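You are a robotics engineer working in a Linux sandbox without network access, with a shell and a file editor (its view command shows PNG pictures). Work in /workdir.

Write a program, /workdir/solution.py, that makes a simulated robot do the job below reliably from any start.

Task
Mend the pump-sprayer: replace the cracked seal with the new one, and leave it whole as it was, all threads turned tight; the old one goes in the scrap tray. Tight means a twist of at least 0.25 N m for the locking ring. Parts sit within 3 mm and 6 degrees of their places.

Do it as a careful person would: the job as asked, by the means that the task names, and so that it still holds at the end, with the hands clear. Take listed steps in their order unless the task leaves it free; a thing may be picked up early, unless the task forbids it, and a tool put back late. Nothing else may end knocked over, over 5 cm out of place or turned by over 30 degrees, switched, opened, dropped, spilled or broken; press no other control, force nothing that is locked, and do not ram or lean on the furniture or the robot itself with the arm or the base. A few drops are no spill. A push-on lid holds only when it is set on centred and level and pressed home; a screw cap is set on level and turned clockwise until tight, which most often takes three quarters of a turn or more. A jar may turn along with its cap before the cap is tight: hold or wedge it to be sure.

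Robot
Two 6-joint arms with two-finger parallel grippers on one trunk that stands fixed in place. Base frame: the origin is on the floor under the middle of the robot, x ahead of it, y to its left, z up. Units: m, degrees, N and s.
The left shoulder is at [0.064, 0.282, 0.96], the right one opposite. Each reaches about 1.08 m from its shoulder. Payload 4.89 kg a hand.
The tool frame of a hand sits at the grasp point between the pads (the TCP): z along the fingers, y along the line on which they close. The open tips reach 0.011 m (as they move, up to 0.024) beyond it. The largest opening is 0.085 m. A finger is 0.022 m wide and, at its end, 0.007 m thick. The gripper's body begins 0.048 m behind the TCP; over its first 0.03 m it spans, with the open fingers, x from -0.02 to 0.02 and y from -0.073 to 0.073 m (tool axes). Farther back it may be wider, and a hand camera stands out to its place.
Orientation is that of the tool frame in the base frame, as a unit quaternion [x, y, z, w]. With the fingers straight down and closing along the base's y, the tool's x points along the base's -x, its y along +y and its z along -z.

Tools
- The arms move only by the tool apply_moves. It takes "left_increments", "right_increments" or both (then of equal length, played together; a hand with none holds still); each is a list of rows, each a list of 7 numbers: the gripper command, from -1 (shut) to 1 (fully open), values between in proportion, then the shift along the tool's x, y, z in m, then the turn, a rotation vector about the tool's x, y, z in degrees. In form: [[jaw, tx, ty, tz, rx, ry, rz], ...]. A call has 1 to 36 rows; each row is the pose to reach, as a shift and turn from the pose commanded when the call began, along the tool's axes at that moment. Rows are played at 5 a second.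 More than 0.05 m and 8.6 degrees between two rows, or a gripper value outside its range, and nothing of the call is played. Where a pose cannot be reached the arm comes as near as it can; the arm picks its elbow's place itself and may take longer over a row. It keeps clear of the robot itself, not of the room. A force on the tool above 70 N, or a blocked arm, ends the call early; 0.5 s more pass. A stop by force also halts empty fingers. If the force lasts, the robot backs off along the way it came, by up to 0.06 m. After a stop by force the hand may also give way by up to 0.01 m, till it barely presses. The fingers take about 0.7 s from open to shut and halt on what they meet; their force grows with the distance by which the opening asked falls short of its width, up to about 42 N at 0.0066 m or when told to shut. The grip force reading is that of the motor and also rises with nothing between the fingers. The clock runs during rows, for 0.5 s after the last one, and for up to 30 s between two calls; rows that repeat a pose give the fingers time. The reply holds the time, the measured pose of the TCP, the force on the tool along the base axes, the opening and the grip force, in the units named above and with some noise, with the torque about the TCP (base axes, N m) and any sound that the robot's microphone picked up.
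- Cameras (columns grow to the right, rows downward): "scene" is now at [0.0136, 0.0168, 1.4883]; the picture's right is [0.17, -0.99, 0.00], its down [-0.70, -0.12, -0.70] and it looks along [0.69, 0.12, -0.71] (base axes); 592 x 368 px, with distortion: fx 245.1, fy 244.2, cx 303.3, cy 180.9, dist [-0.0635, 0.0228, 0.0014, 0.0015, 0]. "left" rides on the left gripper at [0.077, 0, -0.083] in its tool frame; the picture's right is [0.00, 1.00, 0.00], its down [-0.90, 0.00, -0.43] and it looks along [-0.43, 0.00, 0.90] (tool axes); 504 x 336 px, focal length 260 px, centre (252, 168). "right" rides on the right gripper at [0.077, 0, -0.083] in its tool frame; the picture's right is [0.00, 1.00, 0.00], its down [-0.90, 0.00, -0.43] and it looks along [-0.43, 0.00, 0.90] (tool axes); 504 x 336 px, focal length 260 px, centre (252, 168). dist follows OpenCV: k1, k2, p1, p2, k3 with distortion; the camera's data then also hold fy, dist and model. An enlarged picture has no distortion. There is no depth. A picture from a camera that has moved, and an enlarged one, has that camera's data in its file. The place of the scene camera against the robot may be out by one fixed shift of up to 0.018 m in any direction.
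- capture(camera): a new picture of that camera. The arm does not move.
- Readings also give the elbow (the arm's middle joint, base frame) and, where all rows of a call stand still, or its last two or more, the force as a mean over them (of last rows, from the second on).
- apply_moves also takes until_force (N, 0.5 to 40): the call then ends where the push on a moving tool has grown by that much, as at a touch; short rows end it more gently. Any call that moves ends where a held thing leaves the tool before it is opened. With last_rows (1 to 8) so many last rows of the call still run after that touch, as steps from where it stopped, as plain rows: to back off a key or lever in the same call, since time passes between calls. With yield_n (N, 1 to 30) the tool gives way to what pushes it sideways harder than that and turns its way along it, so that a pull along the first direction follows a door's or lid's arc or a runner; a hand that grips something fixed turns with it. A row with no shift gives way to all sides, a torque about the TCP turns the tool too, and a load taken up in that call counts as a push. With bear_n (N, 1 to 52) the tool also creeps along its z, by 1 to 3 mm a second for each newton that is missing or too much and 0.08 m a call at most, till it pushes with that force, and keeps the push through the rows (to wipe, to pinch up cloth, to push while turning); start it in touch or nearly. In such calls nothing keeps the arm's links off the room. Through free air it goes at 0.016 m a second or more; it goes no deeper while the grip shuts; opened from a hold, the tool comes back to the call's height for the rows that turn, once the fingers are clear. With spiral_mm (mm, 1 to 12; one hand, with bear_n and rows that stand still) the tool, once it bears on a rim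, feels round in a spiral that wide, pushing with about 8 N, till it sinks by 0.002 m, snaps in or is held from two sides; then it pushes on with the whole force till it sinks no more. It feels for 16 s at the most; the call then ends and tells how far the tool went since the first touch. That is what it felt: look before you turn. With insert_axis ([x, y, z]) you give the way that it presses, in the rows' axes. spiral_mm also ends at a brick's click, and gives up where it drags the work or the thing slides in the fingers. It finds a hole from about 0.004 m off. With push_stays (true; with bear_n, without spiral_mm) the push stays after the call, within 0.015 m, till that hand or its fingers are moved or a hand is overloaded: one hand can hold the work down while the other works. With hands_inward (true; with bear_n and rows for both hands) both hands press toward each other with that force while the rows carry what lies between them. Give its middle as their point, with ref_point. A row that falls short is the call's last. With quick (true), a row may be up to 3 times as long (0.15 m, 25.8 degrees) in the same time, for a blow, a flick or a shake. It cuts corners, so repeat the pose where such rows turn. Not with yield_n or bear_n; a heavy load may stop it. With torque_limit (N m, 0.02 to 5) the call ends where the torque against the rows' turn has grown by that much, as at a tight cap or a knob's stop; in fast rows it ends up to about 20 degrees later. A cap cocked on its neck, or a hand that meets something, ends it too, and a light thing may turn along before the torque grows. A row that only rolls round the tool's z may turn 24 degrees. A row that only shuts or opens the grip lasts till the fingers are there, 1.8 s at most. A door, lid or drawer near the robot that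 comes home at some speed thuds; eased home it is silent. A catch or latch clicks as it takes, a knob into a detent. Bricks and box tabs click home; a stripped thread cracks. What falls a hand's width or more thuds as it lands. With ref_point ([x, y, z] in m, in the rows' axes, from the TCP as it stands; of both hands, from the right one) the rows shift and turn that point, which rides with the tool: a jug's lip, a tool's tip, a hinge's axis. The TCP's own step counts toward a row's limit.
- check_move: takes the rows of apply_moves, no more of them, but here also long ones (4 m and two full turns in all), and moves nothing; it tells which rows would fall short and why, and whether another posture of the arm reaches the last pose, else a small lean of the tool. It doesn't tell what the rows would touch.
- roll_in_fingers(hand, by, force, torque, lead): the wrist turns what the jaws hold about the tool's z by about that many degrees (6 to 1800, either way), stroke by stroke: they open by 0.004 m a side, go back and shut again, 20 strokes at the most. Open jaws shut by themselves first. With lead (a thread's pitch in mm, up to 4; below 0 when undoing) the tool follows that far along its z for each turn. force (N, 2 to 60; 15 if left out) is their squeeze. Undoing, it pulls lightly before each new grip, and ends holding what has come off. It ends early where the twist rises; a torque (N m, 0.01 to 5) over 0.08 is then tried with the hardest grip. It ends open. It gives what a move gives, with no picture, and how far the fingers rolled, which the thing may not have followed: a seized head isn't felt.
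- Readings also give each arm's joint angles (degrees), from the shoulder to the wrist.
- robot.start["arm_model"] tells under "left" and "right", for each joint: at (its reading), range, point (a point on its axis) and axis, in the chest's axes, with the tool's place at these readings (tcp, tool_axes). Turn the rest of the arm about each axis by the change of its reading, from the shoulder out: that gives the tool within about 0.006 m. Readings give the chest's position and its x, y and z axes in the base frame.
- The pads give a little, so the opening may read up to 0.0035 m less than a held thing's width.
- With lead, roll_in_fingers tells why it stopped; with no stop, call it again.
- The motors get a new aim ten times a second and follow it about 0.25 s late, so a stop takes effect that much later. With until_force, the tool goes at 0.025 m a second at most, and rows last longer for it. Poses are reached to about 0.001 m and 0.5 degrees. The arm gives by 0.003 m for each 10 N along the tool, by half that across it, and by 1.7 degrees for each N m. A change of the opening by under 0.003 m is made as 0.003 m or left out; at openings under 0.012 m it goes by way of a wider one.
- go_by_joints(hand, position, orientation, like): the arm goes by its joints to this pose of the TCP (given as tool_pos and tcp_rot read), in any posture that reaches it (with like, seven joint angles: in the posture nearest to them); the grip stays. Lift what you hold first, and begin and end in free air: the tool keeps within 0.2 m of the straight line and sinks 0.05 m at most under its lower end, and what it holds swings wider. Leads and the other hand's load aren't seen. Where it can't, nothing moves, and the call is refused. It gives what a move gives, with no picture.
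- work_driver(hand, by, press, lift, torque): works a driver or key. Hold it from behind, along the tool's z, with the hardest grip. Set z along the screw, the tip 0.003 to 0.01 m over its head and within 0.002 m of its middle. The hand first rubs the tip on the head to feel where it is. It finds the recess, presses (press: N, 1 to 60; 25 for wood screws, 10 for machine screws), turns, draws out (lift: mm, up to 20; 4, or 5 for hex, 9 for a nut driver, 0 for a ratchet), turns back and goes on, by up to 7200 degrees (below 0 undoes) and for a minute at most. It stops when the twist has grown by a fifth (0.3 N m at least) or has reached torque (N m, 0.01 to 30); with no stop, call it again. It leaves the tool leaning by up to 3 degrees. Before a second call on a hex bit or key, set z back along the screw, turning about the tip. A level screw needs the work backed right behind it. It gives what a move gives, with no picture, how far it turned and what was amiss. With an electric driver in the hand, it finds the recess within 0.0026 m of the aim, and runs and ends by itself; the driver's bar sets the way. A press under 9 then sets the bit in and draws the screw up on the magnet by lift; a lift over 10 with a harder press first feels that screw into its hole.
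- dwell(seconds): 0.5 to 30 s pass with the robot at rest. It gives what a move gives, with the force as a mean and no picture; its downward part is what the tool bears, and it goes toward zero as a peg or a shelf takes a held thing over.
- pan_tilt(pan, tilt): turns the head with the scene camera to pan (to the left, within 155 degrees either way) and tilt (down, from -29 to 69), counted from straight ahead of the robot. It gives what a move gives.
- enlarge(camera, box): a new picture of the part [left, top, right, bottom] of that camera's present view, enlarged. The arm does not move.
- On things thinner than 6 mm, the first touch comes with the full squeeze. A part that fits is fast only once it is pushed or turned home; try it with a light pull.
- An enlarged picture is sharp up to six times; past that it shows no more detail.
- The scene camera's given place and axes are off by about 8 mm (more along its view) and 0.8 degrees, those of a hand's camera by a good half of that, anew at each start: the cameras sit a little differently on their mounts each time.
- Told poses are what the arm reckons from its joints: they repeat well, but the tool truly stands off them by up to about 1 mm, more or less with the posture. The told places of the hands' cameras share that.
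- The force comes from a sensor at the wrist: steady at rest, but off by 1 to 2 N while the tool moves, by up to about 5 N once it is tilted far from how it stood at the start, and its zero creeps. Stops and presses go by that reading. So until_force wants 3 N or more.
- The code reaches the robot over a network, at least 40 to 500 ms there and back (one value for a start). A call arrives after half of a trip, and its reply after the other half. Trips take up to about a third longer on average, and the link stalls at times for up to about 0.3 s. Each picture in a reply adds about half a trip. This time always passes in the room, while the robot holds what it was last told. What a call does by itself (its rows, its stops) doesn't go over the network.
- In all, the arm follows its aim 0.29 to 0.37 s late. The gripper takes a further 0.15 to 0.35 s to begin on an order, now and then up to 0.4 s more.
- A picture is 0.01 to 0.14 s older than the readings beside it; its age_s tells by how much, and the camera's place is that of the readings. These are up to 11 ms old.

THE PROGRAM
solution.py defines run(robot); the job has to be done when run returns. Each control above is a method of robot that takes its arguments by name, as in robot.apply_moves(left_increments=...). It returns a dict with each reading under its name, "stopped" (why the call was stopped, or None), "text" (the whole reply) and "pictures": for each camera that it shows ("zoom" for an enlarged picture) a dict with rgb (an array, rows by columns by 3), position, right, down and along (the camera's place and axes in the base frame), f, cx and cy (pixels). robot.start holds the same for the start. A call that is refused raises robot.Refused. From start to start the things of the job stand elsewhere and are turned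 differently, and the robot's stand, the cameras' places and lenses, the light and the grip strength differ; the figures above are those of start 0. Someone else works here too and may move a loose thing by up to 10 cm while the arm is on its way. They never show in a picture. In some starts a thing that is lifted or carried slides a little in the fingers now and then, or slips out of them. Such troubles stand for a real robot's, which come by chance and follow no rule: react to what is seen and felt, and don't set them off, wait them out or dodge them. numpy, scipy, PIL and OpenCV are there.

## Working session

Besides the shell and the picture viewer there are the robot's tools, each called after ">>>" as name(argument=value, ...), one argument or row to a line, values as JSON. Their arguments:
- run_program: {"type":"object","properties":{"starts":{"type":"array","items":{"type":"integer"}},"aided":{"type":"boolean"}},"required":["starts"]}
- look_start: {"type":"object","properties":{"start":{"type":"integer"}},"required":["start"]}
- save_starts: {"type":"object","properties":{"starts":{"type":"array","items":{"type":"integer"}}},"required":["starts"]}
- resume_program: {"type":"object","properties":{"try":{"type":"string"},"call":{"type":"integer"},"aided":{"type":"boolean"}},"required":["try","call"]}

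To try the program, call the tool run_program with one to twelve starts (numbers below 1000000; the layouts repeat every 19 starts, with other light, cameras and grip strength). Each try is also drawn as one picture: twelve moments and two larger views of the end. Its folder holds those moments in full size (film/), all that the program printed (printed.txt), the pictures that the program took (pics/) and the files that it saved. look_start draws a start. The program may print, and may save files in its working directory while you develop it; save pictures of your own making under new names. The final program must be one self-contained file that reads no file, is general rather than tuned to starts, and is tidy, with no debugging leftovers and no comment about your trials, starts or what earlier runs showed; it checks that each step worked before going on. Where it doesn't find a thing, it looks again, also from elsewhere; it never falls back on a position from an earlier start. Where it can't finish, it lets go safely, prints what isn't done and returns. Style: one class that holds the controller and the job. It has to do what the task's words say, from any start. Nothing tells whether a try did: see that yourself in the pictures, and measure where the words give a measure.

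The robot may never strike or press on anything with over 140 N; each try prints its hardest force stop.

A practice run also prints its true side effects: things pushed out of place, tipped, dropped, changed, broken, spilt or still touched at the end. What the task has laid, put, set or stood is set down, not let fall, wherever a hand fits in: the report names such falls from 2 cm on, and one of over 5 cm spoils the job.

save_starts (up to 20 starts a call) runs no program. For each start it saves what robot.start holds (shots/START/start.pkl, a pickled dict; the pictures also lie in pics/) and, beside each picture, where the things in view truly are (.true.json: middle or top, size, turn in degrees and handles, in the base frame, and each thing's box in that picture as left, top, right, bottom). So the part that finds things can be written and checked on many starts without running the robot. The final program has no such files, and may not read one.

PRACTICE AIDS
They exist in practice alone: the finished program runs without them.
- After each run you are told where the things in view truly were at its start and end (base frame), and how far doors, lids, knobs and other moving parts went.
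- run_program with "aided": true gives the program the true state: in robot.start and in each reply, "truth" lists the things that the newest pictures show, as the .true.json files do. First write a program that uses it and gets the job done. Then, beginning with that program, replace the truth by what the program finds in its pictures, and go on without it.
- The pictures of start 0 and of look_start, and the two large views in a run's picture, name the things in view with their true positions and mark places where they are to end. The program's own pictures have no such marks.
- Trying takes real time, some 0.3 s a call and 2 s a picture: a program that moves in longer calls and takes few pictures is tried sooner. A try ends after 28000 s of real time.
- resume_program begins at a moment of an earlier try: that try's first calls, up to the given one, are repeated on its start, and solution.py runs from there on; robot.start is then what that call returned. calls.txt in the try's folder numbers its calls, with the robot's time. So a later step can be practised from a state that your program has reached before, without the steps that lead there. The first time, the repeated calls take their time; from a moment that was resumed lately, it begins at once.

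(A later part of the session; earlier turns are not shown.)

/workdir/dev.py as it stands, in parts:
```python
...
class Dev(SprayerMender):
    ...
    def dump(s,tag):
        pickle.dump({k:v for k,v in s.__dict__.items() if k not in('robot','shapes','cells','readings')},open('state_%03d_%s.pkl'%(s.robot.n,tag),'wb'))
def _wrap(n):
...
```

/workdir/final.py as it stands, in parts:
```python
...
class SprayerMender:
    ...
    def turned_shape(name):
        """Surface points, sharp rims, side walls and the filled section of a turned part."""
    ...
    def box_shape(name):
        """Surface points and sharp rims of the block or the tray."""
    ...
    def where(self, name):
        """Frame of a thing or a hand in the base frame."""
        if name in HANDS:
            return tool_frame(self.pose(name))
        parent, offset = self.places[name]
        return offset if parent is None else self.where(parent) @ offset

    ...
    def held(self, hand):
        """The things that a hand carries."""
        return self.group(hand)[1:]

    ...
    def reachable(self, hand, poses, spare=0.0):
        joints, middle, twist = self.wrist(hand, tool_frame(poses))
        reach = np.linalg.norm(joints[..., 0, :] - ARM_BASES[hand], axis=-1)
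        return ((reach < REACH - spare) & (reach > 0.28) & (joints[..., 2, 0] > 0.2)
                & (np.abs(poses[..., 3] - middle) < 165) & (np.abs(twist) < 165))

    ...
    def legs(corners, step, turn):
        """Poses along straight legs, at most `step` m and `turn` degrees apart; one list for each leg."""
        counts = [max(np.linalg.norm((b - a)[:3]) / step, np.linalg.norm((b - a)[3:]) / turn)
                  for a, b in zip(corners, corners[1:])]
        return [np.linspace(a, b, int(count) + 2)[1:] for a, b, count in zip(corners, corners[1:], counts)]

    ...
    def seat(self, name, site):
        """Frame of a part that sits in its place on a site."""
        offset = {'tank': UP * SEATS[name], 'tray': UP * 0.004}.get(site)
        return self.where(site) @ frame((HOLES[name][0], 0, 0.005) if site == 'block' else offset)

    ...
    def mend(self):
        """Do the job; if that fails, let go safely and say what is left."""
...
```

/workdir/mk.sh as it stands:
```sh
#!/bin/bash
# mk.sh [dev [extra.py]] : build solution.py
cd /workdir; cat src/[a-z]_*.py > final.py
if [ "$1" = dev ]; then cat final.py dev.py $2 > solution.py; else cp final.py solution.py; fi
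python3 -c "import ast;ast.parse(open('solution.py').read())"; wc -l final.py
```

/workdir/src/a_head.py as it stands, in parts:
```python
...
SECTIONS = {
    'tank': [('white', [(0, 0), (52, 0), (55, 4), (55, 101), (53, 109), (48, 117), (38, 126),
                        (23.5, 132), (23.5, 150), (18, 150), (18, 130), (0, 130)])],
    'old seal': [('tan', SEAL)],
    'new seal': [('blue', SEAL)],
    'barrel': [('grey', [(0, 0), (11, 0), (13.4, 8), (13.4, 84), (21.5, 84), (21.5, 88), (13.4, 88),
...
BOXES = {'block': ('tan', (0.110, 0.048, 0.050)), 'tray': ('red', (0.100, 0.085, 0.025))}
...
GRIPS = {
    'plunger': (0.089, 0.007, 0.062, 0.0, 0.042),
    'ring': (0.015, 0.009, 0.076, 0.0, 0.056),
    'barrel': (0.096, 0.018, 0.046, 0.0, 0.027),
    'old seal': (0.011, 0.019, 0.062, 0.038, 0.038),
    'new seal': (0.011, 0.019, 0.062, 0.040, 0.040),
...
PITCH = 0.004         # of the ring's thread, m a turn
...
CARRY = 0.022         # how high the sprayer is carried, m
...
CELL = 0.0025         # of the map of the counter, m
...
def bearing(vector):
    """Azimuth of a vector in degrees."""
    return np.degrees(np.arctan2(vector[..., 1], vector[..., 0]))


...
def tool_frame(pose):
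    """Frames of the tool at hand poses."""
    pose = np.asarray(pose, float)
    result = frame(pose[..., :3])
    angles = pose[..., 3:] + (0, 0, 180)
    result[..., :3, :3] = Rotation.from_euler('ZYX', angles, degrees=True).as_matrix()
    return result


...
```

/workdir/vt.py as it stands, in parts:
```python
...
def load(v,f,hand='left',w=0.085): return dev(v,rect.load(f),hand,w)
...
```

```bash
cd /workdir; cat src/f_job.py
```

```text
    # ------------------------------------------------------------------ looking

    def spot_knob(self):
        """Rough place of the plunger's knob: a yellow patch over a green one in the scene camera."""
        for pan, tilt in ((None, None), (0, 50), (-35, 45), (35, 45), (0, 25)):
            if pan is not None:
                self.robot.pan_tilt(pan=pan, tilt=tilt)
            masks = self.colour_masks('scene', self.robot.capture(camera='scene')['pictures']['scene'])[1]
            patches = cv2.connectedComponentsWithStats(masks['yellow'].astype(np.uint8))[2][1:]
            sizes = [min(area, masks['green'][y + h:y + h + w, max(x - w // 2, 0):x + w + w // 2].sum())
                     for x, y, w, h, area in patches]
            if max(sizes, default=0) < 25:
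                continue
            x, y, w, h, _ = patches[np.argmax(sizes)]
            size = np.array(masks['yellow'].shape[::-1])
            corner = np.clip((x + w / 2, y + h / 2) - size / 12, 0, size * 5 / 6)
            zoom = self.robot.enlarge(camera='scene', box=[int(v) for v in (*corner, *corner + size / 6)])
            zoom = zoom['pictures']['zoom']
            labels = ndimage.label(self.colour_masks('scene', zoom)[1]['yellow'])[0]
            rows, columns = np.nonzero(labels == np.argmax(np.bincount(labels.ravel(), minlength=2)[1:]) + 1)
            if len(rows) < 200:
                continue
            rays = (zoom['along'] + np.outer(columns - zoom['cx'], zoom['right']) / zoom['f']
                    + np.outer(rows - zoom['cy'], zoom['down']) / zoom['f'])
            rays /= np.linalg.norm(rays, axis=1, keepdims=True)
            distance = GRIPS['plunger'][4] / np.ptp(rays @ heading(bearing(rays.mean(0)) + 90))
            if 0.3 < distance < 1.3:
                return zoom['position'] + rays.mean(0) * distance
        raise RuntimeError('the sprayer is nowhere to be seen')

    def tour(self, hand, target):
        """Take pictures of a place on the counter from one high viewpoint after another."""
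        toward = (target - ARM_BASES[hand]) * (1, 1, 0)
        distance, azimuth = min(np.linalg.norm(toward), 0.62), bearing(toward)
        for back, height, turn, tilt in ((0, 0.36, 0, 0), (0, 0.36, -75, 0), (0.08, 0.36, -30, -22),
                                         (0.2, 0.32, 0, 20), (0, 0.36, 75, 0), (0.08, 0.36, 110, -15)):
            place = ARM_BASES[hand] + heading(azimuth) * max(distance - back, 0.36)
            pose = np.r_[place[:2], self.counter + height, azimuth + 180 + turn, tilt, 0]
            if self.reachable(hand, pose) and self.route(hand, pose):
                self.travel(hand, pose)
                yield self.capture(hand)

    def survey(self):
        """Calibrate the hand cameras, map the counter and find the things on it."""
        for hand in HANDS:
            self.park(hand)
        knob = self.spot_knob()
        self.counter = knob[2] - 0.2
        views = {}
        for hand in reversed(HANDS):
            views[hand] = list(self.tour(hand, knob))
            if not self.calibrate(hand, views[hand], doubt=0.03):
                views[hand] += self.tour(hand, knob * (0.85, 0.85, 1))
                if not self.calibrate(hand, views[hand], doubt=0.03):
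                    raise RuntimeError(f'the {hand} camera cannot make out the counter')
            if hand == 'right':
                self.park(hand)
        everything = views['left'] + views['right']
        bare = self.bare_counter(everything)
        self.room = ndimage.distance_transform_edt(ndimage.binary_dilation(bare, iterations=30)) * CELL
        self.places['tank'] = (None, frame(knob))
        self.places.update({part: ('tank', frame(UP * SEATS[part])) for part in SEATS if part != 'new seal'})
        for name, within in (('tank', 0.1), ('block', 0.55), ('tray', 0.55), ('new seal', 0.55)):
            self.places.setdefault(name, (None, frame(knob - UP)))
            if not self.detect(name, everything, self.spots(CELL, knob, within)):
                self.find(name, knob, within)
        self.chart(bare)
        self.touch_counter()
        for hand in HANDS:
            self.calibrate(hand, views[hand], doubt=0)
        for name in ('tank', 'block', 'tray', 'new seal'):
            self.measure(name, everything)

    def touch_counter(self):
        """Feel for the counter's exact height with the left fingertips."""
        tips = frame(UP * (self.fingertip(0) + 0.01), (180, 0, 0))
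        pose = self.free_place('left', tips, 0.0, self.where('block')[:3, 3])[1]
        self.openings['left'] = 0.0
        self.travel('left', pose)
        if not self.move('left', pose - np.r_[UP * 0.018, 0, 0, 0], step=0.002, until_force=5):
            raise RuntimeError('the counter is not where the cameras put it')
        height = self.pose('left')[2] - self.fingertip(0)
        self.move('left', pose)
        if abs(height - self.counter) < 0.005:
            self.counter = height

    def root(self, name):
        """The thing at the bottom of the stack that a thing belongs to."""
        parent = self.places[name][0]
        return name if parent is None or parent in HANDS else self.root(parent)

    def top_points(self, name):
        """Points of the upper end of a thing and of what rides on it."""
        points = self.skin(self.group(name))[0]
        return points[points[:, 2] > points[:, 2].max() - 0.06]

    def look(self, hand, name):
        """Measure a thing closely from where the hand is; tell whether it is where it was thought to be."""
        root = self.root(name)
        view = self.enlarge(hand, np.vstack([self.top_points(name), self.skin([name])[0][::9]])
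                            if root != 'tank' else self.top_points(root))
        if root == name and name not in ('tank', *BOXES):
            return self.measure(name, [view], (0.003, 0.003, 0.002, 3, 3, 0))
        found = self.measure(root, [view], (0.003, 0.003, 0.001, 0.3, 0.3, 0.3 if root == 'tank' else 2))
        if root == name:
            return found
        return self.measure(name, [view], (0.002, 0.002, 0.003, 2, 2, 0))

    def find(self, name, near=None, within=0.16):
        """Look for a thing that isn't where it was thought to be, from more and more sides."""
        near = self.where(name)[:3, 3] if near is None else near
        for hand in HANDS:
            if hand == 'right' and self.steadying:
                self.let_go()
            views = []
            for view in self.tour(hand, near):
                views.append(view)
                root = self.root(name)
                if root != name and self.detect(root, views, self.spots(CELL, self.where(root)[:3, 3], 0.16)):
                    if self.measure(name, views, (0.004, 0.004, 0.004, 4, 4, 0)):
                        return
                if self.detect(name, views, self.spots(CELL, near, within + 0.05 * (len(views) - 1))):
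                    return
            self.park(hand)
        raise RuntimeError(f'the {name} is nowhere to be seen')

    # ------------------------------------------------------------------ taking and setting down

    @staticmethod
    def spun(where, offset):
        """Frames at an offset from a frame, once for every 15 degrees of turn about that frame's axis."""
        return where @ frame(np.zeros((24, 3)), np.outer(np.arange(24) * 15, UP)) @ offset

    def free_place(self, hand, offset, opening, near):
        """The nearest spot on the counter with room around it, and a pose that puts the tool at an offset from it."""
        others = cKDTree(self.skin([name for name in self.places if name not in self.held(hand)])[0][:, :2])
        spots = self.spots(0.055, every=6)
        gaps = others.query(spots[:, :2])[0]
        cost = np.linalg.norm((spots - near)[:, :2], axis=1) + 6 * np.maximum(0.085 - gaps, 0)
        for index in np.argsort(cost):
            if gaps[index] > 0.05 and self.reachable(hand, np.r_[spots[index, :2], self.counter + 0.2, 180, 0, 0]):
                pose = self.choose(hand, self.spun(frame(spots[index]), offset), opening, UP * 0.15)
                if pose is not None:
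                    return frame(spots[index]), pose
        raise RuntimeError('there is no free place on the counter')

    def headroom(self, name, point):
        """How far a thing, with what rides on it, stands up over a point."""
        points = self.skin([other for other in self.group(name)])[0] - point
        return points[np.hypot(*points[:, :2].T) < 0.03, 2].max(initial=0)

    def grasps(self, name, tilts):
        """Tool frames for gripping a part, and how far each leans."""
        height, depth = GRIPS[name][:2]
        offsets = [tool_frame((0, 0, height, 0, tilt, 0)) @ frame(-UP * depth) for tilt in tilts]
        return np.vstack([self.spun(self.where(name), offset) for offset in offsets]), np.repeat(np.abs(tilts), 24)

    def grasp_pose(self, hand, name, rate=None):
        """The best pose for gripping a part and the rise to hover over it, or None. `rate` adds a cost
        for each of an array of tool frames."""
        tools, lean = self.grasps(name, (0, 10, -10, 18, -18))
        rise = max(0.045, self.headroom(name, tools[0, :3, 3]) + 0.033)
        pose = self.choose(hand, tools, GRIPS[name][2], UP * rise, [name] if name != 'tank' else ['ring'],
                           lean / 6 + (rate(tools) if rate else 0))
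        return pose if pose is None else (pose, np.r_[UP * rise, 0, 0, 0])

    def grasp(self, hand, name, rate=None):
        """Hover over a part, measure it, come down round it and grip it."""
        opening, squeeze, width = GRIPS[name][2:]
        for _ in range(5):
            self.openings[hand] = opening
            plan = self.grasp_pose(hand, name, rate)
            if plan is None:
                raise RuntimeError(f'the {hand} hand cannot get at the {name}')
            self.travel(hand, plan[0] + plan[1])
            if not self.look(hand, name):
                self.find(name)
                continue
            pose, rise = self.grasp_pose(hand, name, rate) or (np.zeros(6), 0)
            if np.abs(pose - plan[0])[:3].max() > 0.015 or np.abs(pose - plan[0])[3:].max() > 8:
                continue
            self.move(hand, pose + rise)
            centre = self.where(name)[:3, 3]
            if (not self.move(hand, pose, step=0.005, until_force=7) and self.look(hand, name)
                    and np.linalg.norm(self.where(name)[:3, 3] - centre) < 0.005):
                if abs(self.grip(hand, squeeze) - width) < 0.004:
                    self.attach(name, hand)
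                    return
                self.grip(hand, opening)
            self.move(hand, self.pose(hand) + rise)
        raise RuntimeError(f'the {name} could not be gripped')

    def release(self, hand, name, site):
        """Open the fingers and rise clear of a part that now rests on a site."""
        self.attach(name, site)
        self.grip(hand, GRIPS[name][2])
        pose = self.pose(hand)
        self.move(hand, pose + np.r_[UP * max(0.045, self.headroom(name, pose[:3]) + 0.033), 0, 0, 0], step=0.02)

    def take(self, name):
        """Lift a part clear of what it stands in; returns the hand that holds it."""
        site = self.places[name][0]
        if site == 'tank':
            self.steady()
        hand = 'left'
        if self.grasp_pose(hand, name) is None and site != 'tank':
            self.let_go()
            self.park(hand)
            hand = 'right'
        if (name, site) == ('ring', 'tank'):
            self.unscrew()
        else:
            self.grasp(hand, name)
        rise = max(0.03, (self.headroom(site, self.where(name)[:3, 3]) if site else 0) + 0.012)
        if self.move(hand, self.pose(hand) + np.r_[UP * rise, 0, 0, 0], step=0.005, until_force=15):
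            self.release(hand, name, site)
            raise RuntimeError(f'the {name} sticks')
        if not self.measure(name, [self.enlarge(hand, self.skin([name])[0])]):
            self.drop(hand, site)
            raise RuntimeError(f'the {name} did not come along')
        return hand

    def drop(self, hand, site=None):
        """Note that a hand no longer holds its load."""
        for name in [name for name, (parent, _) in self.places.items() if parent == hand]:
            self.attach(name, site)

    def seat(self, name, site):
        """Frame of a part that sits in its place on a site."""
        offset = {'tank': UP * SEATS[name], 'tray': UP * 0.004}.get(site)
        return self.where(site) @ frame((HOLES[name][0], 0, 0.005) if site == 'block' else offset)

    def set_down(self, hand, name, site):
        """Carry a part over its place, measure both, and lower it till it rests there."""
        opening, plan = GRIPS[name][2], None
        slack = {'ring': THREAD + 0.01, 'new seal': 0.004}.get(name, 0.003) if site == 'tank' else 0.004
        for _ in range(8):
            in_hand = np.linalg.inv(self.places[name][1])
            if site is None:
                seat, pose = self.free_place(hand, in_hand, opening, self.where('tank')[:3, 3])
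                rise = 0.03
            else:
                seat = self.seat(name, site)
                rise = max(0.03, self.headroom(site, seat[:3, 3]) + 0.012)
                pose = self.choose(hand, self.spun(seat, in_hand), opening, UP * rise,
                                   ['tank'] if name.endswith('seal') and site == 'tank' else [])
            if pose is None:
                raise RuntimeError(f'the {hand} hand has no room to set the {name} down')
            hover = pose + np.r_[UP * rise, 0, 0, 0]
            if plan is None or np.abs(pose - plan)[:3].max() > 0.004 or np.abs(pose - plan)[3:].max() > 3:
                self.travel(hand, hover)
                points = np.vstack([self.skin([name])[0], apply(seat, circle(0.03, rise - 0.012, 8))])
                view, plan = self.enlarge(hand, points), pose
                if not self.measure(name, [view]):
                    self.drop(hand)
                    raise RuntimeError(f'the {name} is no longer in the hand')
                if site and not self.measure(site, [view], (0.003, 0.003, 0.001, 0.3, 0.3, 0.3 if site == 'tank' else 2)):
                    self.find(site)
                    plan = None
                continue
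            self.move(hand, hover)
            self.move(hand, pose - np.r_[UP * 0.005, 0, 0, 0], step=0.004, until_force=6)
            if self.where(name)[2, 3] - seat[2, 3] < slack:
                self.release(hand, name, site)
                return
            self.move(hand, hover, step=0.01)
            plan = None
        raise RuntimeError(f'the {name} does not go into its place')

    def misfit(self, name, site):
        """How far a part is from its place on a site: sideways and upward in m, and its lean in degrees."""
        offset = np.linalg.inv(self.seat(name, site)) @ self.where(name)
        return np.hypot(*offset[:2, 3]), offset[2, 3], np.degrees(np.arccos(min(offset[2, 2], 1)))

    def sits(self, hand, name, site):
        """Look at a part that has been set down and tell whether it sits as it should."""
        if not self.look(hand, name):
            return False
        if site is None:
            return True
        aside, above, lean = self.misfit(name, site)
        if site == 'tank':
            return aside < 0.003 and abs(above) < 0.0025 and lean < 5
        return aside < 0.03 and above < 0.012

    def transfer(self, name, site):
        """Bring a part to its place on a site, or with no site to a free spot, and check it there."""
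        for _ in range(6):
            try:
                hand = self.places[name][0]
                hand = hand if hand in HANDS else self.take(name)
                if name == 'old seal':
                    self.let_go()
                self.set_down(hand, name, site)
                if (name, site) == ('new seal', 'tank'):
                    self.press_seal(hand)
                if (name, site) == ('ring', 'tank'):
                    self.screw_on()
                if self.sits(hand, name, site):
                    if hand == 'right':
                        self.park(hand)
                    return
                trouble = f'the {name} does not sit right'
            except RuntimeError as error:
                trouble = str(error)
            print(f'Trying again: {trouble}.')
        raise RuntimeError(trouble)

    def press_seal(self, hand):
        """Push the new seal home with the fingertips on its rim."""
        self.look(hand, 'new seal')
        self.grip(hand, 0.03)
        pose = np.r_[self.seat('new seal', 'tank')[:3, 3] + UP * (0.014 + self.fingertip(0.03)), self.pose(hand)[3], 0, 0]
        self.move(hand, pose + np.r_[UP * 0.012, 0, 0, 0])
        self.move(hand, pose - np.r_[UP * 0.012, 0, 0, 0], step=0.002, until_force=15)
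        self.move(hand, pose + np.r_[UP * 0.04, 0, 0, 0], step=0.02)
        self.grip(hand, GRIPS['new seal'][2])

    # ------------------------------------------------------------------ the tank and its ring

    def handle_poses(self):
        """The right hand's pose on the tank's handle, and the one from which it goes there."""
        tool = self.where('tank') @ tool_frame(HANDLE_GRIP)
        return self.as_pose('right', np.array([tool, tool @ frame(-UP * 0.07)]))

    def steady(self):
        """Hold the tank by its handle with the right hand."""
        for _ in range(4):
            if self.steadying:
                return
            self.openings['right'] = 0.06
            before = self.handle_poses()[1]
            self.travel('right', before)
            if not self.measure('tank', [self.capture('right')]):
                self.find('tank')
                continue
            grip, ready = self.handle_poses()
            if np.linalg.norm((ready - before)[:3]) > 0.02:
                continue
            self.move('right', ready)
            if not self.move('right', grip, step=0.005, until_force=7):
                self.steadying = 0.012 < self.grip('right', 0.0) < 0.024
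            if not self.steadying:
                self.grip('right', 0.06)
                self.move('right', ready, step=0.02)
        if not self.steadying:
            raise RuntimeError("the tank's handle could not be gripped")

    def let_go(self):
        """Take the right hand off the tank's handle and out of the way."""
        if self.steadying:
            self.steadying = False
            self.grip('right', 0.06)
            self.move('right', self.as_pose('right', self.where('right') @ frame(-UP * 0.07)), step=0.02)
            self.park('right')

    def screw(self, degrees, step, **limits):
        """Roll the left hand along the ring's thread, anticlockwise from above for positive degrees.
        Returns whether the twist stopped it."""
        calls = int(abs(degrees) / step / 33) + 1
        angles = np.linspace(0, -degrees / calls, int(abs(degrees) / calls / step) + 2)[1:]
        angles = np.r_[angles, angles[-1], angles[-1]]
        for _ in range(calls):
            stopped = self.send('left', frame(np.outer(angles / 360 * PITCH, UP), np.outer(angles, UP)), **limits)
            if stopped and 'asked' not in stopped:
                raise RuntimeError(f'the left hand was stopped: {stopped}')
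            if stopped:
                return True
        return False

    def grasp_ring(self, twist):
        """Grip the ring on the tank upright, with the wrist wound up to about this angle."""
        def rate(tools):
            poses = self.as_pose('left', tools)
            wound = poses[:, 3] - self.wrist('left', tools)[1]
            upright = -tools[:, :3, 2] @ self.where('ring')[:3, 2] > 0.999
            return np.where(upright, np.abs(wound - twist), np.inf)
        self.grasp('left', 'ring', rate)

    def unscrew(self):
        """Turn the ring to the end of its thread; it is left in the left hand."""
        remaining = (THREAD - self.misfit('ring', 'tank')[1]) / PITCH * 360 + 70
        strokes = int(np.ceil(max(remaining, 1) / 275))
        for stroke in range(strokes):
            if stroke:
                self.release('left', 'ring', 'tank')
            self.grasp_ring(-135)
            if self.screw(max(remaining, 1) / strokes, 6, torque_limit=2):
                self.release('left', 'ring', 'tank')
                raise RuntimeError('the ring does not turn')

    def screw_on(self):
        """Turn the ring down its thread, stroke by stroke, till the twist shows that it is tight."""
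        self.steady()
        for _ in range(6):
            self.grasp_ring(135)
            end, zero, twist = self.pose('left')[3] - 260, self.read('left', 'ft_torque')[2], 0
            while twist < TIGHT and self.pose('left')[3] > end + 3:
                if self.screw(end - self.pose('left')[3], 3, torque_limit=0.15):
                    for step in range(20):
                        self.screw(-1.5, 2)
                        twist = self.read('left', 'ft_torque')[2] - zero
                        if twist >= TIGHT or (step > 6 and twist < 0.1):
                            break
            self.release('left', 'ring', 'tank')
            if twist >= TIGHT:
                self.let_go()
                return
        raise RuntimeError('the ring does not tighten')

    def suits(self, where):
        """Whether both hands can do their work on the tank when it stands at this frame."""
        before, self.places['tank'] = self.places['tank'], (None, where)
        holds = self.handle_poses()
        top = self.as_pose('left', where @ tool_frame((0, 0, 0.16, 0, 0, 0)))
        sweep = np.array([np.r_[top[:3], azimuth, 0, 0] for azimuth in
                          self.wrist('left', tool_frame(top))[1] + np.linspace(-150, 150, 13)])
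        fine = (self.reachable('right', holds, 0.02).all()
                and self.reachable('left', sweep + np.r_[UP * 0.135, 0, 0, 0], 0.012).all())
        if fine:
            centres, radii = self.balls('right', holds, 0.06)
            aside = cKDTree(self.skin(['block'])[0][:, :2]).query(centres[..., :2])[0] - radii
            others = cKDTree(np.vstack([self.skin(['tray', 'new seal'])[0], self.fixtures]))
            swept, sizes = self.balls('left', sweep, 0.076)
            fine = (aside.min() > 0.09 and (others.query(centres)[0] - radii).min() > 0.015
                    and (others.query(swept)[0] - sizes).min() > 0.015)
        self.places['tank'] = before
        return fine

    def stands(self, near, yaw, within, gap):
        """Frames where the tank would stand on the counter, `gap` clear of the other things, sorted by
        how little they differ from a place and a yaw."""
        spots = np.vstack([near, self.spots(0.07, near, within, every=6)])
        trials = np.array([(*spot, turn) for spot in spots for turn in range(-165, 181, 15)])
        cost = np.linalg.norm(trials[:, :3] - near, axis=1) + np.abs(trials[:, 3]) / 1200
        frames = frame(trials[:, :3], np.outer(trials[:, 3] + yaw, UP))
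        others = cKDTree(self.skin([name for name in self.places if name not in self.group('tank')])[0][:, :2])
        gaps = others.query(apply(frames, np.array([(0, 0, 0), (0.105, 0, 0), (-0.105, 0, 0)]))[..., :2])[0]
        clear = (gaps - (0.055, 0.012, 0.012)).min(1) > gap
        return frames[clear][np.argsort(cost[clear])]

    def carry_cost(self, hand, goal):
        """A function that rates grips on the tank by how well they serve to carry it to a frame."""
        def rate(tools):
            start = self.as_pose(hand, tools)
            end = self.as_pose(hand, goal @ np.linalg.inv(self.where('tank')) @ tools)
            ends = np.stack([end, end + np.r_[UP * 0.07, 0, 0, 0]])
            gaps = self.gauge(hand, GRIPS['tank'][2], self.group('tank'), load=False)(end)
            fine = self.reachable(hand, ends, 0.004).all(0) & (gaps.min(1) > 0.01) & (np.abs(end - start)[:, 3] < 181)
            return np.where(fine, 0, np.inf)
        return rate

    def carrier(self, goal):
        """The hand that can carry the tank straight to a frame, if there is one."""
        start = self.where('tank')
        body = apply(np.linalg.inv(start), self.skin(['tank'])[0][::7])
        shares = np.linspace(0, 1, 20)[:, None]
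        way = frame(start[:3, 3] + shares * (goal - start)[:3, 3] + UP * CARRY,
                    (bearing(start[:3, 0]) + shares * wrap(bearing(goal[:3, 0]) - bearing(start[:3, 0]))) * UP)
        others = np.vstack([self.skin([name for name in BOXES])[0], self.fixtures])
        if cKDTree(others).query(apply(way, body), distance_upper_bound=0.01)[0].min() < 0.01:
            return None
        return next((hand for hand in reversed(HANDS)
                     if self.grasp_pose(hand, 'tank', self.carry_cost(hand, goal))), None)

    def shift_tank(self, goals):
        """Carry the tank by its ring, just over the counter, to the first of these frames that a hand
        can bring it to."""
        hand, goal = next(((hand, goal) for goal in goals if (hand := self.carrier(goal))), (None, None))
        if hand is None:
            raise RuntimeError('there is no place to carry the sprayer to')
        self.park(HANDS[1 - HANDS.index(hand)])
        self.grasp(hand, 'tank', self.carry_cost(hand, goal))
        end, lift = self.as_pose(hand, goal @ np.linalg.inv(self.places['tank'][1])), np.r_[UP * CARRY, 0, 0, 0]
        try:
            self.move(hand, self.pose(hand) + lift, step=0.005)
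            self.move(hand, end + lift, step=0.015)
        finally:
            self.move(hand, self.pose(hand) - lift * 1.3, step=0.003, until_force=6)
            self.release(hand, 'tank', None)
        if not self.measure('tank', [self.capture(hand)]):
            self.find('tank')

    def bring_tank(self, content, goals):
        """Move the tank, to the frames that `goals` yields, till `content` is with where it stands."""
        for _ in range(4):
            if content():
                return
            try:
                self.shift_tank(goals())
            except RuntimeError as trouble:
                print(f'Trying again: {trouble}.')
                self.find('tank')
        if not content():
            raise RuntimeError('the sprayer could not be moved')

    def make_room(self):
        """Have the tank stand where both hands can work on it and the other things are free."""
        def stands(within, gap):
            where = self.where('tank')
            return self.stands(np.r_[where[:2, 3], self.counter], bearing(where[:3, 0]), within, gap)

        def content():
            return any(abs(wrap(bearing(where[:3, 0]) - bearing(self.where('tank')[:3, 0]))) < 1
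                       and self.suits(where) for where in stands(0, 0.04)[:1])

        def roomy(where):
            return all(self.suits(where @ frame(shift, UP * turn)) for shift, turn in
                       (((0, 0, 0), 0), ((0.006, 0.006, 0), 4), ((-0.006, -0.006, 0), -4)))
        self.bring_tank(content, lambda: filter(roomy, stands(0.35, 0.055)))

    def put_back(self, home):
        """Stand the tank where it was found, or as near to that as there is room."""
        def content():
            offset = np.linalg.inv(home) @ self.where('tank')
            return np.hypot(*offset[:2, 3]) < 0.025 and abs(bearing(offset[:3, 0])) < 17
        self.bring_tank(content, lambda: self.stands(home[:3, 3], bearing(home[:3, 0]), 0.1, 0.004))

    # ------------------------------------------------------------------ the job

    def mend(self):
        """Do the job; if that fails, let go safely and say what is left."""
        steps = [('plunger', 'block'), ('ring', None), ('barrel', 'block'), ('old seal', 'tray'),
                 ('new seal', 'tank'), ('barrel', 'tank'), ('ring', 'tank'), ('plunger', 'tank')]
        try:
            self.survey()
            found = self.where('tank')
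            home = frame((*found[:2, 3], self.counter), UP * bearing(found[:3, 0]))
            self.make_room()
            while steps:
                self.transfer(*steps[0])
                steps.pop(0)
            self.put_back(home)
            print('The sprayer has its new seal and is whole again; the old seal is in the tray.')
        except (RuntimeError, self.robot.Refused) as trouble:
            undone = [f'{name} to the {site or "counter"}' for name, site in steps] or ['sprayer back to its place']
            print(f'Stopped: {trouble}. Not done: {", ".join(undone)}.')
        self.withdraw()

    def withdraw(self):
        """Set down whatever is held and take both hands away."""
        for hand in HANDS:
            try:
                for name in self.held(hand)[:1]:
                    self.set_down(hand, name, None)
                if hand == 'right':
                    self.let_go()
                self.park(hand)
            except (RuntimeError, self.robot.Refused) as trouble:
                print(f'The {hand} hand could not be taken away: {trouble}.')


def run(robot):
    SprayerMender(robot).mend()
```

```bash
cd /workdir; ./mk.sh dev; ls runs | tail -3
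```

```text
1305 final.py
014_start7
014_start8
015_start0
```

>>> run_program(
  starts=[0],
  aided=true,
)

```text
start 0: the program ran to its end; ended at 84 s after 32 calls; force stops 0; side effects: none; picture: runs/016_start0/film.png
truly, at the start (base frame, m): pump sprayer tank middle [0.627, 0.055, 0.985], turned -60.0 degrees; new seal middle [0.535, 0.038, 0.917], turned 116.0 degrees; pump barrel middle [0.625, 0.058, 1.036], turned -60.0 degrees; pump plunger middle [0.625, 0.058, 1.069], turned -60.0 degrees; locking ring middle [0.625, 0.058, 1.061], turned -60.0 degrees; scrap top [0.411, 0.131, 0.914], turned -67.0 degrees; parts block middle [0.497, 0.257, 0.935], turned -45.0 degrees; scrap tray middle [0.411, 0.131, 0.922], turned -67.0 degrees; leaflet middle [0.766, 0.321, 1.043], turned -41.0 degrees
truly, at the end (base frame, m): pump sprayer tank middle [0.627, 0.055, 0.985], turned -60.0 degrees; new seal middle [0.535, 0.038, 0.917], turned 116.0 degrees; pump barrel middle [0.625, 0.058, 1.036], turned -60.0 degrees; pump plunger middle [0.625, 0.058, 1.069], turned -60.0 degrees; locking ring middle [0.625, 0.058, 1.061], turned -60.0 degrees; scrap top [0.411, 0.131, 0.914], turned -67.0 degrees; parts block middle [0.497, 0.257, 0.935], turned -45.0 degrees; leaflet middle [0.766, 0.321, 1.043], turned -41.0 degrees; scrap tray middle [0.411, 0.131, 0.922], turned -67.0 degrees
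                  ~~~~~~~~~~^^^^^^^
  File "solution.py", line 110, in tool_frame
    result[..., :3, :3] = Rotation.from_euler('ZYX', angles, degrees=True).as_matrix()
                          ~~~~~~~~~~~~~~~~~~~^^^^^^^^^^^^^^^^^^^^^^^^^^^^^
  File "scipy/spatial/transform/_rotation.pyx", line 1428, in scipy.spatial.transform._rotation.Rotation.from_euler
  File "scipy/spatial/transform/_rotation.pyx", line 541, in scipy.spatial.transform._rotation._format_angles
ValueError: Expected `angles` to be at most 2-dimensional with width equal to number of axes specified, got (2, 120, 3) for shape
```

```bash
cd /workdir; cat runs/016_start0/log.txt
```

```text
   0    0.0  > survey
   0    0.0   travel left [ 360.  420. 1300.  180.    0.    0.]
   1    2.9   travel right [ 360. -420. 1300.  180.    0.    0.]
   2    6.4   > spot_knob
   4    6.4    = [ 594.9   49.2 1132.8]
   4    6.4   travel right [ 526.1  -11.2 1292.8  221.3    0.     0. ]
   6   11.4   travel right [ 526.1  -11.2 1292.8  146.3    0.     0. ]
   8   15.1   travel right [ 466.   -63.9 1292.8  191.3  -22.     0. ]
  10   18.1   travel right [ 375.8 -143.1 1252.8  221.3   20.     0. ]
  12   21.8   travel right [ 526.1  -11.2 1292.8  296.3    0.     0. ]
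  14   26.2   travel right [ 466.   -63.9 1292.8  331.3  -15.     0. ]
  16   29.0   > calibrate right
  16   29.0    = True counter 910.9 {'left': array([0., 0., 0.]), 'right': array([-0.7,  0.3,  5.1])}
  16   29.0   travel right [ 360. -420. 1300.  180.    0.    0.]
  17   36.4   travel left [ 569.5   66.8 1270.9  145.3    0.     0. ]
  19   40.5   travel left [ 569.5   66.8 1270.9   70.3    0.     0. ]
  21   44.3   travel left [ 503.8  112.3 1270.9  115.3  -22.     0. ]
  23   47.3   travel left [ 405.2  180.7 1230.9  145.3   20.     0. ]
  25   51.0   travel left [ 569.5   66.8 1270.9  220.3    0.     0. ]
  27   55.6   travel left [ 503.8  112.3 1270.9  255.3  -15.     0. ]
  29   58.5   > calibrate left
  29   58.5    = True counter 909.1 {'left': array([-2.7, -3.8,  2.6]), 'right': array([-0.7,  0.3,  5.1])}
  29   58.5   > detect tank
  29   58.5    measure tank on None: ok e0.79 c0.87 at [624.7  59.4 910.7] lean 0.2 moved [0.2 1.1 1.6] err [-0.3  1.2  0.7] truetilt 0 yawerr -0.0 
  29   58.5   > detect block
  29   58.5    measure block on None: ok e0.67 c0.94 at [497.  257.9 909. ] lean 0.1 moved [-0.1 -0.4 -0.1] err [ 0.   0.9 -1. ] truetilt 0 
  29   58.5   > detect tray
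  29   58.5    measure tray on None: ok e0.86 c0.95 at [410.2 131.7 908.6] lean 0.1 moved [-0.2 -0.9 -0.5] err [-0.8  0.7 -0.9] truetilt 0 
  29   58.5   > detect new seal
  29   58.5    measure new seal on None: ok e0.88 c0.97 at [534.9  38.8 909.1] lean 0.0 moved [-1.1  0.5  0. ] err [-0.1  0.8 -0.9] truetilt 0 
  29   58.5   > touch_counter
  29   58.5    travel left [625.  230.  943.1 300.    0.    0. ]
  31   82.5    guarded left stop short [ 0.2 -0.1  8.4] z 933.5 F [ 0.3 -0.1  0.9]
  32   84.0    = None counter 909.5 {'left': array([-2.7, -3.8,  2.6]), 'right': array([-0.7,  0.3,  5.1])}
  32   84.0   > calibrate left
  32   84.0    = True counter 909.5 {'left': array([-2.7, -3.6,  2.5]), 'right': array([-0.7,  0.3,  5.1])}
  32   84.0   > calibrate right
  32   84.0    = True counter 909.5 {'left': array([-2.7, -3.6,  2.5]), 'right': array([-0.8,  0.1,  5.3])}
  32   84.0   measure tank on None: ok e0.80 c0.87 at [624.6  59.5 910.8] lean 0.3 moved [-0.1  0.1  0.1] err [-0.3  1.3  0.7] truetilt 0 yawerr -0.0 
  32   84.0   measure block on None: ok e0.66 c0.94 at [497.1 257.9 909.2] lean 0.2 moved [0.1 0.  0.1] err [ 0.1  0.9 -0.8] truetilt 0 
  32   84.0   measure tray on None: ok e0.86 c0.96 at [410.2 131.7 908.6] lean 0.1 moved [-0.  -0.  -0.1] err [-0.8  0.7 -0.9] truetilt 0 
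  32   84.0   measure new seal on None: ok e0.88 c0.97 at [534.8  38.8 909.3] lean 0.1 moved [-0.1  0.   0.1] err [-0.2  0.8 -0.7] truetilt 0 
  32   84.0  > make_room
  32   84.0   > shift_tank
  32   84.0    RAISE shift_tank ValueError('Expected `angles` to be at most 2-dimensional with width equal to number of axes specified, got (2, 120, 3) for shape')
  32   84.0   RAISE make_room ValueError('Expected `angles` to be at most 2-dimensional with width equal to number of axes specified, got (2, 120, 3) for shape')
  32   84.0  Traceback (most recent call last):
  File "solution.py", line 1371, in run
    try: MAIN(d)
         ~~~~^^^
  File "solution.py", line 1374, in MAIN
    def MAIN(d): d.mend()
                 ~~~~~~^^
  File "solution.py", line 1280, in mend
    self.make_room()
    ~~~~~~~~~~~~~~^^
  File "solution.py", line 1361, in g
    r=f(s,*a,**k)
  File "solution.py", line 1261, in make_room
    self.bring_tank(content, lambda: filter(roomy, stands(0.35, 0.055)))
    ~~~~~~~~~~~~~~~^^^^^^^^^^^^^^^^^^^^^^^^^^^^^^^^^^^^^^^^^^^^^^^^^^^^^
  File "solution.py", line 1241, in bring_tank
    self.shift_tank(goals())
    ~~~~~~~~~~~~~~~^^^^^^^^^
  File "solution.py", line 1361, in g
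    r=f(s,*a,**k)
  File "solution.py", line 1220, in shift_tank
    hand, goal = next(((hand, goal) for goal in goals if (hand := self.carrier(goal))), (None, None))
                 ~~~~^^^^^^^^^^^^^^^^^^^^^^^^^^^^^^^^^^^^^^^^^^^^^^^^^^^^^^^^^^^^^^^^^^^^^^^^^^^^^^^^
  File "solution.py", line 1220, in <genexpr>
    hand, goal = next(((hand, goal) for goal in goals if (hand := self.carrier(goal))), (None, None))
                                                                  ~~~~~~~~~~~~^^^^^^
  File "solution.py", line 1214, in carrier
    return next((hand for hand in reversed(HANDS)
                 if self.grasp_pose(hand, 'tank', self.carry_cost(hand, goal))), None)
  File "solution.py", line 1215, in <genexpr>
    if self.grasp_pose(hand, 'tank', self.carry_cost(hand, goal))), None)
       ~~~~~~~~~~~~~~~^^^^^^^^^^^^^^^^^^^^^^^^^^^^^^^^^^^^^^^^^^^
  File "solution.py", line 915, in grasp_pose
    lean / 6 + (rate(tools) if rate else 0))
                ~~~~^^^^^^^
  File "solution.py", line 1200, in rate
    fine = self.reachable(hand, ends, 0.004).all(0) & (gaps.min(1) > 0.01) & (np.abs(end - start)[:, 3] < 181)
           ~~~~~~~~~~~~~~^^^^^^^^^^^^^^^^^^^
  File "solution.py", line 634, in reachable
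    joints, middle, twist = self.wrist(hand, tool_frame(poses))
                                             ~~~~~~~~~~^^^^^^^
  File "solution.py", line 110, in tool_frame
    result[..., :3, :3] = Rotation.from_euler('ZYX', angles, degrees=True).as_matrix()
                          ~~~~~~~~~~~~~~~~~~~^^^^^^^^^^^^^^^^^^^^^^^^^^^^^
  File "scipy/spatial/transform/_rotation.pyx", line 1428, in scipy.spatial.transform._rotation.Rotation.from_euler
  File "scipy/spatial/transform/_rotation.pyx", line 541, in scipy.spatial.transform._rotation._format_angles
ValueError: Expected `angles` to be at most 2-dimensional with width equal to number of axes specified, got (2, 120, 3) for shape

  32   84.0  END cpu 33
```

```bash
cd /workdir; python3 - <<'E'
import re
p='src/a_head.py'; s=open(p).read()
s=s.replace("""    angles = pose[..., 3:] + (0, 0, 180)
    result[..., :3, :3] = Rotation.from_euler('ZYX', angles, degrees=True).as_matrix()
""","""    turns = Rotation.from_euler('ZYX', pose[..., 3:].reshape(-1, 3) + (0, 0, 180), degrees=True)
    result[..., :3, :3] = turns.as_matrix().reshape(pose.shape[:-1] + (3, 3))
""")
open(p,'w').write(s)
E
cat > mock.py <<'E'
"""Kinematic mock: replays planning from a saved state, to find planning faults without the simulator."""
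import sys, pickle, glob, time, traceback, numpy as np
from scipy.spatial.transform import Rotation
import final as F
from final import *
np.set_printoptions(precision=1, suppress=True, linewidth=220)
class R:
    class Refused(Exception): pass
class Mock(SprayerMender):
    def __init__(s,st,verbose=False):
        s.robot=R(); s.shapes={n:s.turned_shape(n) for n in SECTIONS}; s.shapes.update({n:s.box_shape(n) for n in BOXES})
        x,y=np.meshgrid(np.arange(0.1,1.2,CELL),np.arange(-0.7,0.7,CELL),indexing='ij'); s.cells=np.dstack([x,y,0*x])
        s.__dict__.update(st); s.room=s.room.astype(float); s.v=verbose
        s.P=st.get('poses') or {'left':np.array([.5,.2,1.25,180,0,0.]),'right':np.array([.36,-.42,1.3,180,0,0.])}
        s.W=dict(s.openings); s.tz=0; s.turned=0; s.log=[]
    def say(s,*a):
        s.log.append(' '.join(map(str,a)))
        if s.v: print(*a)
    def pose(s,h): return s.P[h].copy()
    def read(s,h,n):
        if n=='gripper_width': return s.W[h]
        if n=='ft_torque': return np.array([0,0,s.tz])
        return np.zeros(3)
    def survey(s): pass
    def enlarge(s,*a): return None
    def capture(s,*a): return None
    def measure(s,*a,**k): return True
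    def move(s,h,*c,step=.04,**lim):
        poses=np.vstack(s.legs([s.P[h],*c],.02,7))
        if not s.reachable(h,poses,-.005).all(): s.say('UNREACHABLE',h,c[-1]*(1000,1000,1000,1,1,1))
        s.P[h]=np.array(c[-1],float)
        if lim.get('until_force')==6:
            s.P[h][2]+=0.005 if s.held(h)[0]!='tank' else CARRY*.3
            if s.held(h)==['ring'] and abs(s.where('ring')[2,3]-s.counter)>.1: s.P[h][2]+=.008
            return True
        return False
    def grip(s,h,w):
        s.openings[h]=w; s.W[h]=w
        if w in (0,0.038,0.040):
            s.W[h]=s.want
        return s.W[h]
    def grasp(s,h,n,*a,**k):
        s.want=GRIPS[n][4]; r=super().grasp(h,n,*a,**k); s.say('grasp',h,n,s.P[h]*(1000,1000,1000,1,1,1)); return r
    def release(s,h,n,site):
        s.say('release',h,n,site,s.P[h]*(1000,1000,1000,1,1,1)); return super().release(h,n,site)
    def steady(s):
        s.want=.018; return super().steady()
    def screw(s,d,st,**k):
        if d<0:
            room=(s.where('ring')[2,3]-s.seat('ring','tank')[2,3])/PITCH*360
            if -d>room:
                s.tz+=.2 if k else .1; d=-max(room,0); s.P['left']+=(0,0,d/360*PITCH,d,0,0); return True
        s.P['left']=s.P['left']+(0,0,d/360*PITCH,d,0,0); return False
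if __name__=='__main__':
    for f in sys.argv[1:]:
        t=time.time(); m=Mock(pickle.load(open(f,'rb')),len(sys.argv)==2); h=m.where('tank')
        try: m.mend()
        except Exception: traceback.print_exc()
        print(f,'%.0fs'%(time.time()-t),h[:2,3]*1000,bearing(h[:3,0]).round(),[l for l in m.log if 'tank' in l.split()[2:3] or 'UNRE' in l])
E
sed -i "s/pickle.dump({k:v for k,v in s.__dict__.items() if k not in('robot','shapes','cells','readings')}/pickle.dump({'poses':{h:s.pose(h) for h in HANDS},**{k:v for k,v in s.__dict__.items() if k not in('robot','shapes','cells','readings')}}/" dev.py
./mk.sh dev; python3 mock.py runs/016_start0/state_032_make_room.pkl
```

```text
1305 final.py
grasp right tank [ 625.4   59.1 1081.8  180.    -0.3   -0.1]
release right tank None [ 670.    65.  1080.5  165.     0.     0. ]
grasp left plunger [ 670.    65.  1115.5  180.     0.     0. ]
release left plunger block [ 477.5  238.1 1010.2  179.8   -0.2   -0.1]
grasp left ring [ 670.    65.  1069.5   30.     0.     0. ]
release left ring tank [ 670.    65.  1072.4  293.3    0.     0. ]
grasp left ring [ 670.    65.  1072.4   23.3    0.     0. ]
release left ring tank [ 670.    65.  1075.4  286.7    0.     0. ]
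grasp left ring [ 670.    65.  1075.4   31.7    0.     0. ]
release left ring None [595.  -55.  933.5 180.    0.    0. ]
grasp left barrel [ 670.    65.  1097.5  180.     0.     0. ]
release left barrel block [ 517.2  277.5 1028.1  209.8   -0.1   -0.1]
grasp left old seal [ 670.    65.  1083.5  210.     0.     0. ]
release left old seal tray [410.2 131.7 942.6 233.2  -0.   -0.1]
grasp left new seal [534.9  38.8 939.3 228.4   0.   -0.1]
release left new seal tank [ 670.    65.  1083.5  225.     0.    -0. ]
grasp left barrel [ 517.2  277.5 1028.1  224.8   -0.1   -0.2]
release left barrel tank [ 670.    65.  1097.5  225.     0.     0. ]
grasp left ring [595.  -55.  933.5 225.   -0.   -0. ]
release left ring tank [ 670.    65.  1077.5  225.     0.    -0. ]
grasp left ring [ 670.    65.  1077.5  300.     0.     0. ]
release left ring tank [ 670.    65.  1074.6   40.     0.     0. ]
grasp left ring [ 670.    65.  1074.6  295.    -0.    -0. ]
release left ring tank [ 670.    65.  1071.7   35.    -0.    -0. ]
grasp left ring [ 670.    65.  1071.7  290.    -0.     0. ]
release left ring tank [ 670.    65.  1069.5   90.    -0.     0. ]
grasp left plunger [ 477.5  238.1 1010.2   89.8   -0.1    0.2]
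release left plunger tank [ 670.    65.  1115.5   90.     0.     0. ]
grasp left tank [ 670.    65.  1080.5   90.     0.     0. ]
release left tank None [ 624.6   59.5 1080.5  105.     0.     0. ]
The sprayer has its new seal and is whole again; the old seal is in the tray.
runs/016_start0/state_032_make_room.pkl 4s [624.6  59.5] -60.0 ['grasp right tank [ 625.4   59.1 1081.8  180.    -0.3   -0.1]', 'release right tank None [ 670.    65.  1080.5  165.     0.     0. ]', 'grasp left tank [ 670.    65.  1080.5   90.     0.     0. ]', 'release left tank None [ 624.6   59.5 1080.5  105.     0.     0. ]']
```

>>> run_program(
  starts=[0],
  aided=true,
)

```text
start 0: the program ran to its end; ended at 549 s after 236 calls; force stops 0; side effects: none; picture: runs/017_start0/film.png
truly, at the start (base frame, m): pump sprayer tank middle [0.627, 0.055, 0.985], turned -60.0 degrees; new seal middle [0.535, 0.038, 0.917], turned 116.0 degrees; pump barrel middle [0.625, 0.058, 1.036], turned -60.0 degrees; pump plunger middle [0.625, 0.058, 1.069], turned -60.0 degrees; locking ring middle [0.625, 0.058, 1.061], turned -60.0 degrees; scrap top [0.411, 0.131, 0.914], turned -67.0 degrees; parts block middle [0.497, 0.257, 0.935], turned -45.0 degrees; scrap tray middle [0.411, 0.131, 0.922], turned -67.0 degrees; leaflet middle [0.766, 0.321, 1.043], turned -41.0 degrees
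truly, at the end (base frame, m): pump sprayer tank middle [0.673, 0.062, 0.985], turned -75.0 degrees; new seal middle [0.535, 0.038, 0.917], turned 116.0 degrees; pump barrel middle [0.517, 0.277, 0.967], turned -45.0 degrees; pump plunger middle [0.478, 0.237, 0.964], turned -76.0 degrees; locking ring middle [0.594, -0.056, 0.925], turned -120.0 degrees; cracked seal middle [0.672, 0.065, 1.061], turned -78.0 degrees; scrap top [0.411, 0.131, 0.914], turned -67.0 degrees; parts block middle [0.497, 0.257, 0.935], turned -45.0 degrees
truly, parts that move: sink unit cupboard door turns from 0 (shut) to 94 (open) degrees: 0 at the start, 0 to 0 on the way, 0 at the end
Trying again: the old seal did not come along.
Trying again: the old seal could not be gripped.
Trying again: the old seal could not be gripped.
Trying again: the old seal did not come along.
Trying again: the old seal could not be gripped.
Trying again: the old seal could not be gripped.
Stopped: the old seal could not be gripped. Not done: old seal to the tray, new seal to the tank, barrel to the tank, ring to the tank, plunger to the tank.
```

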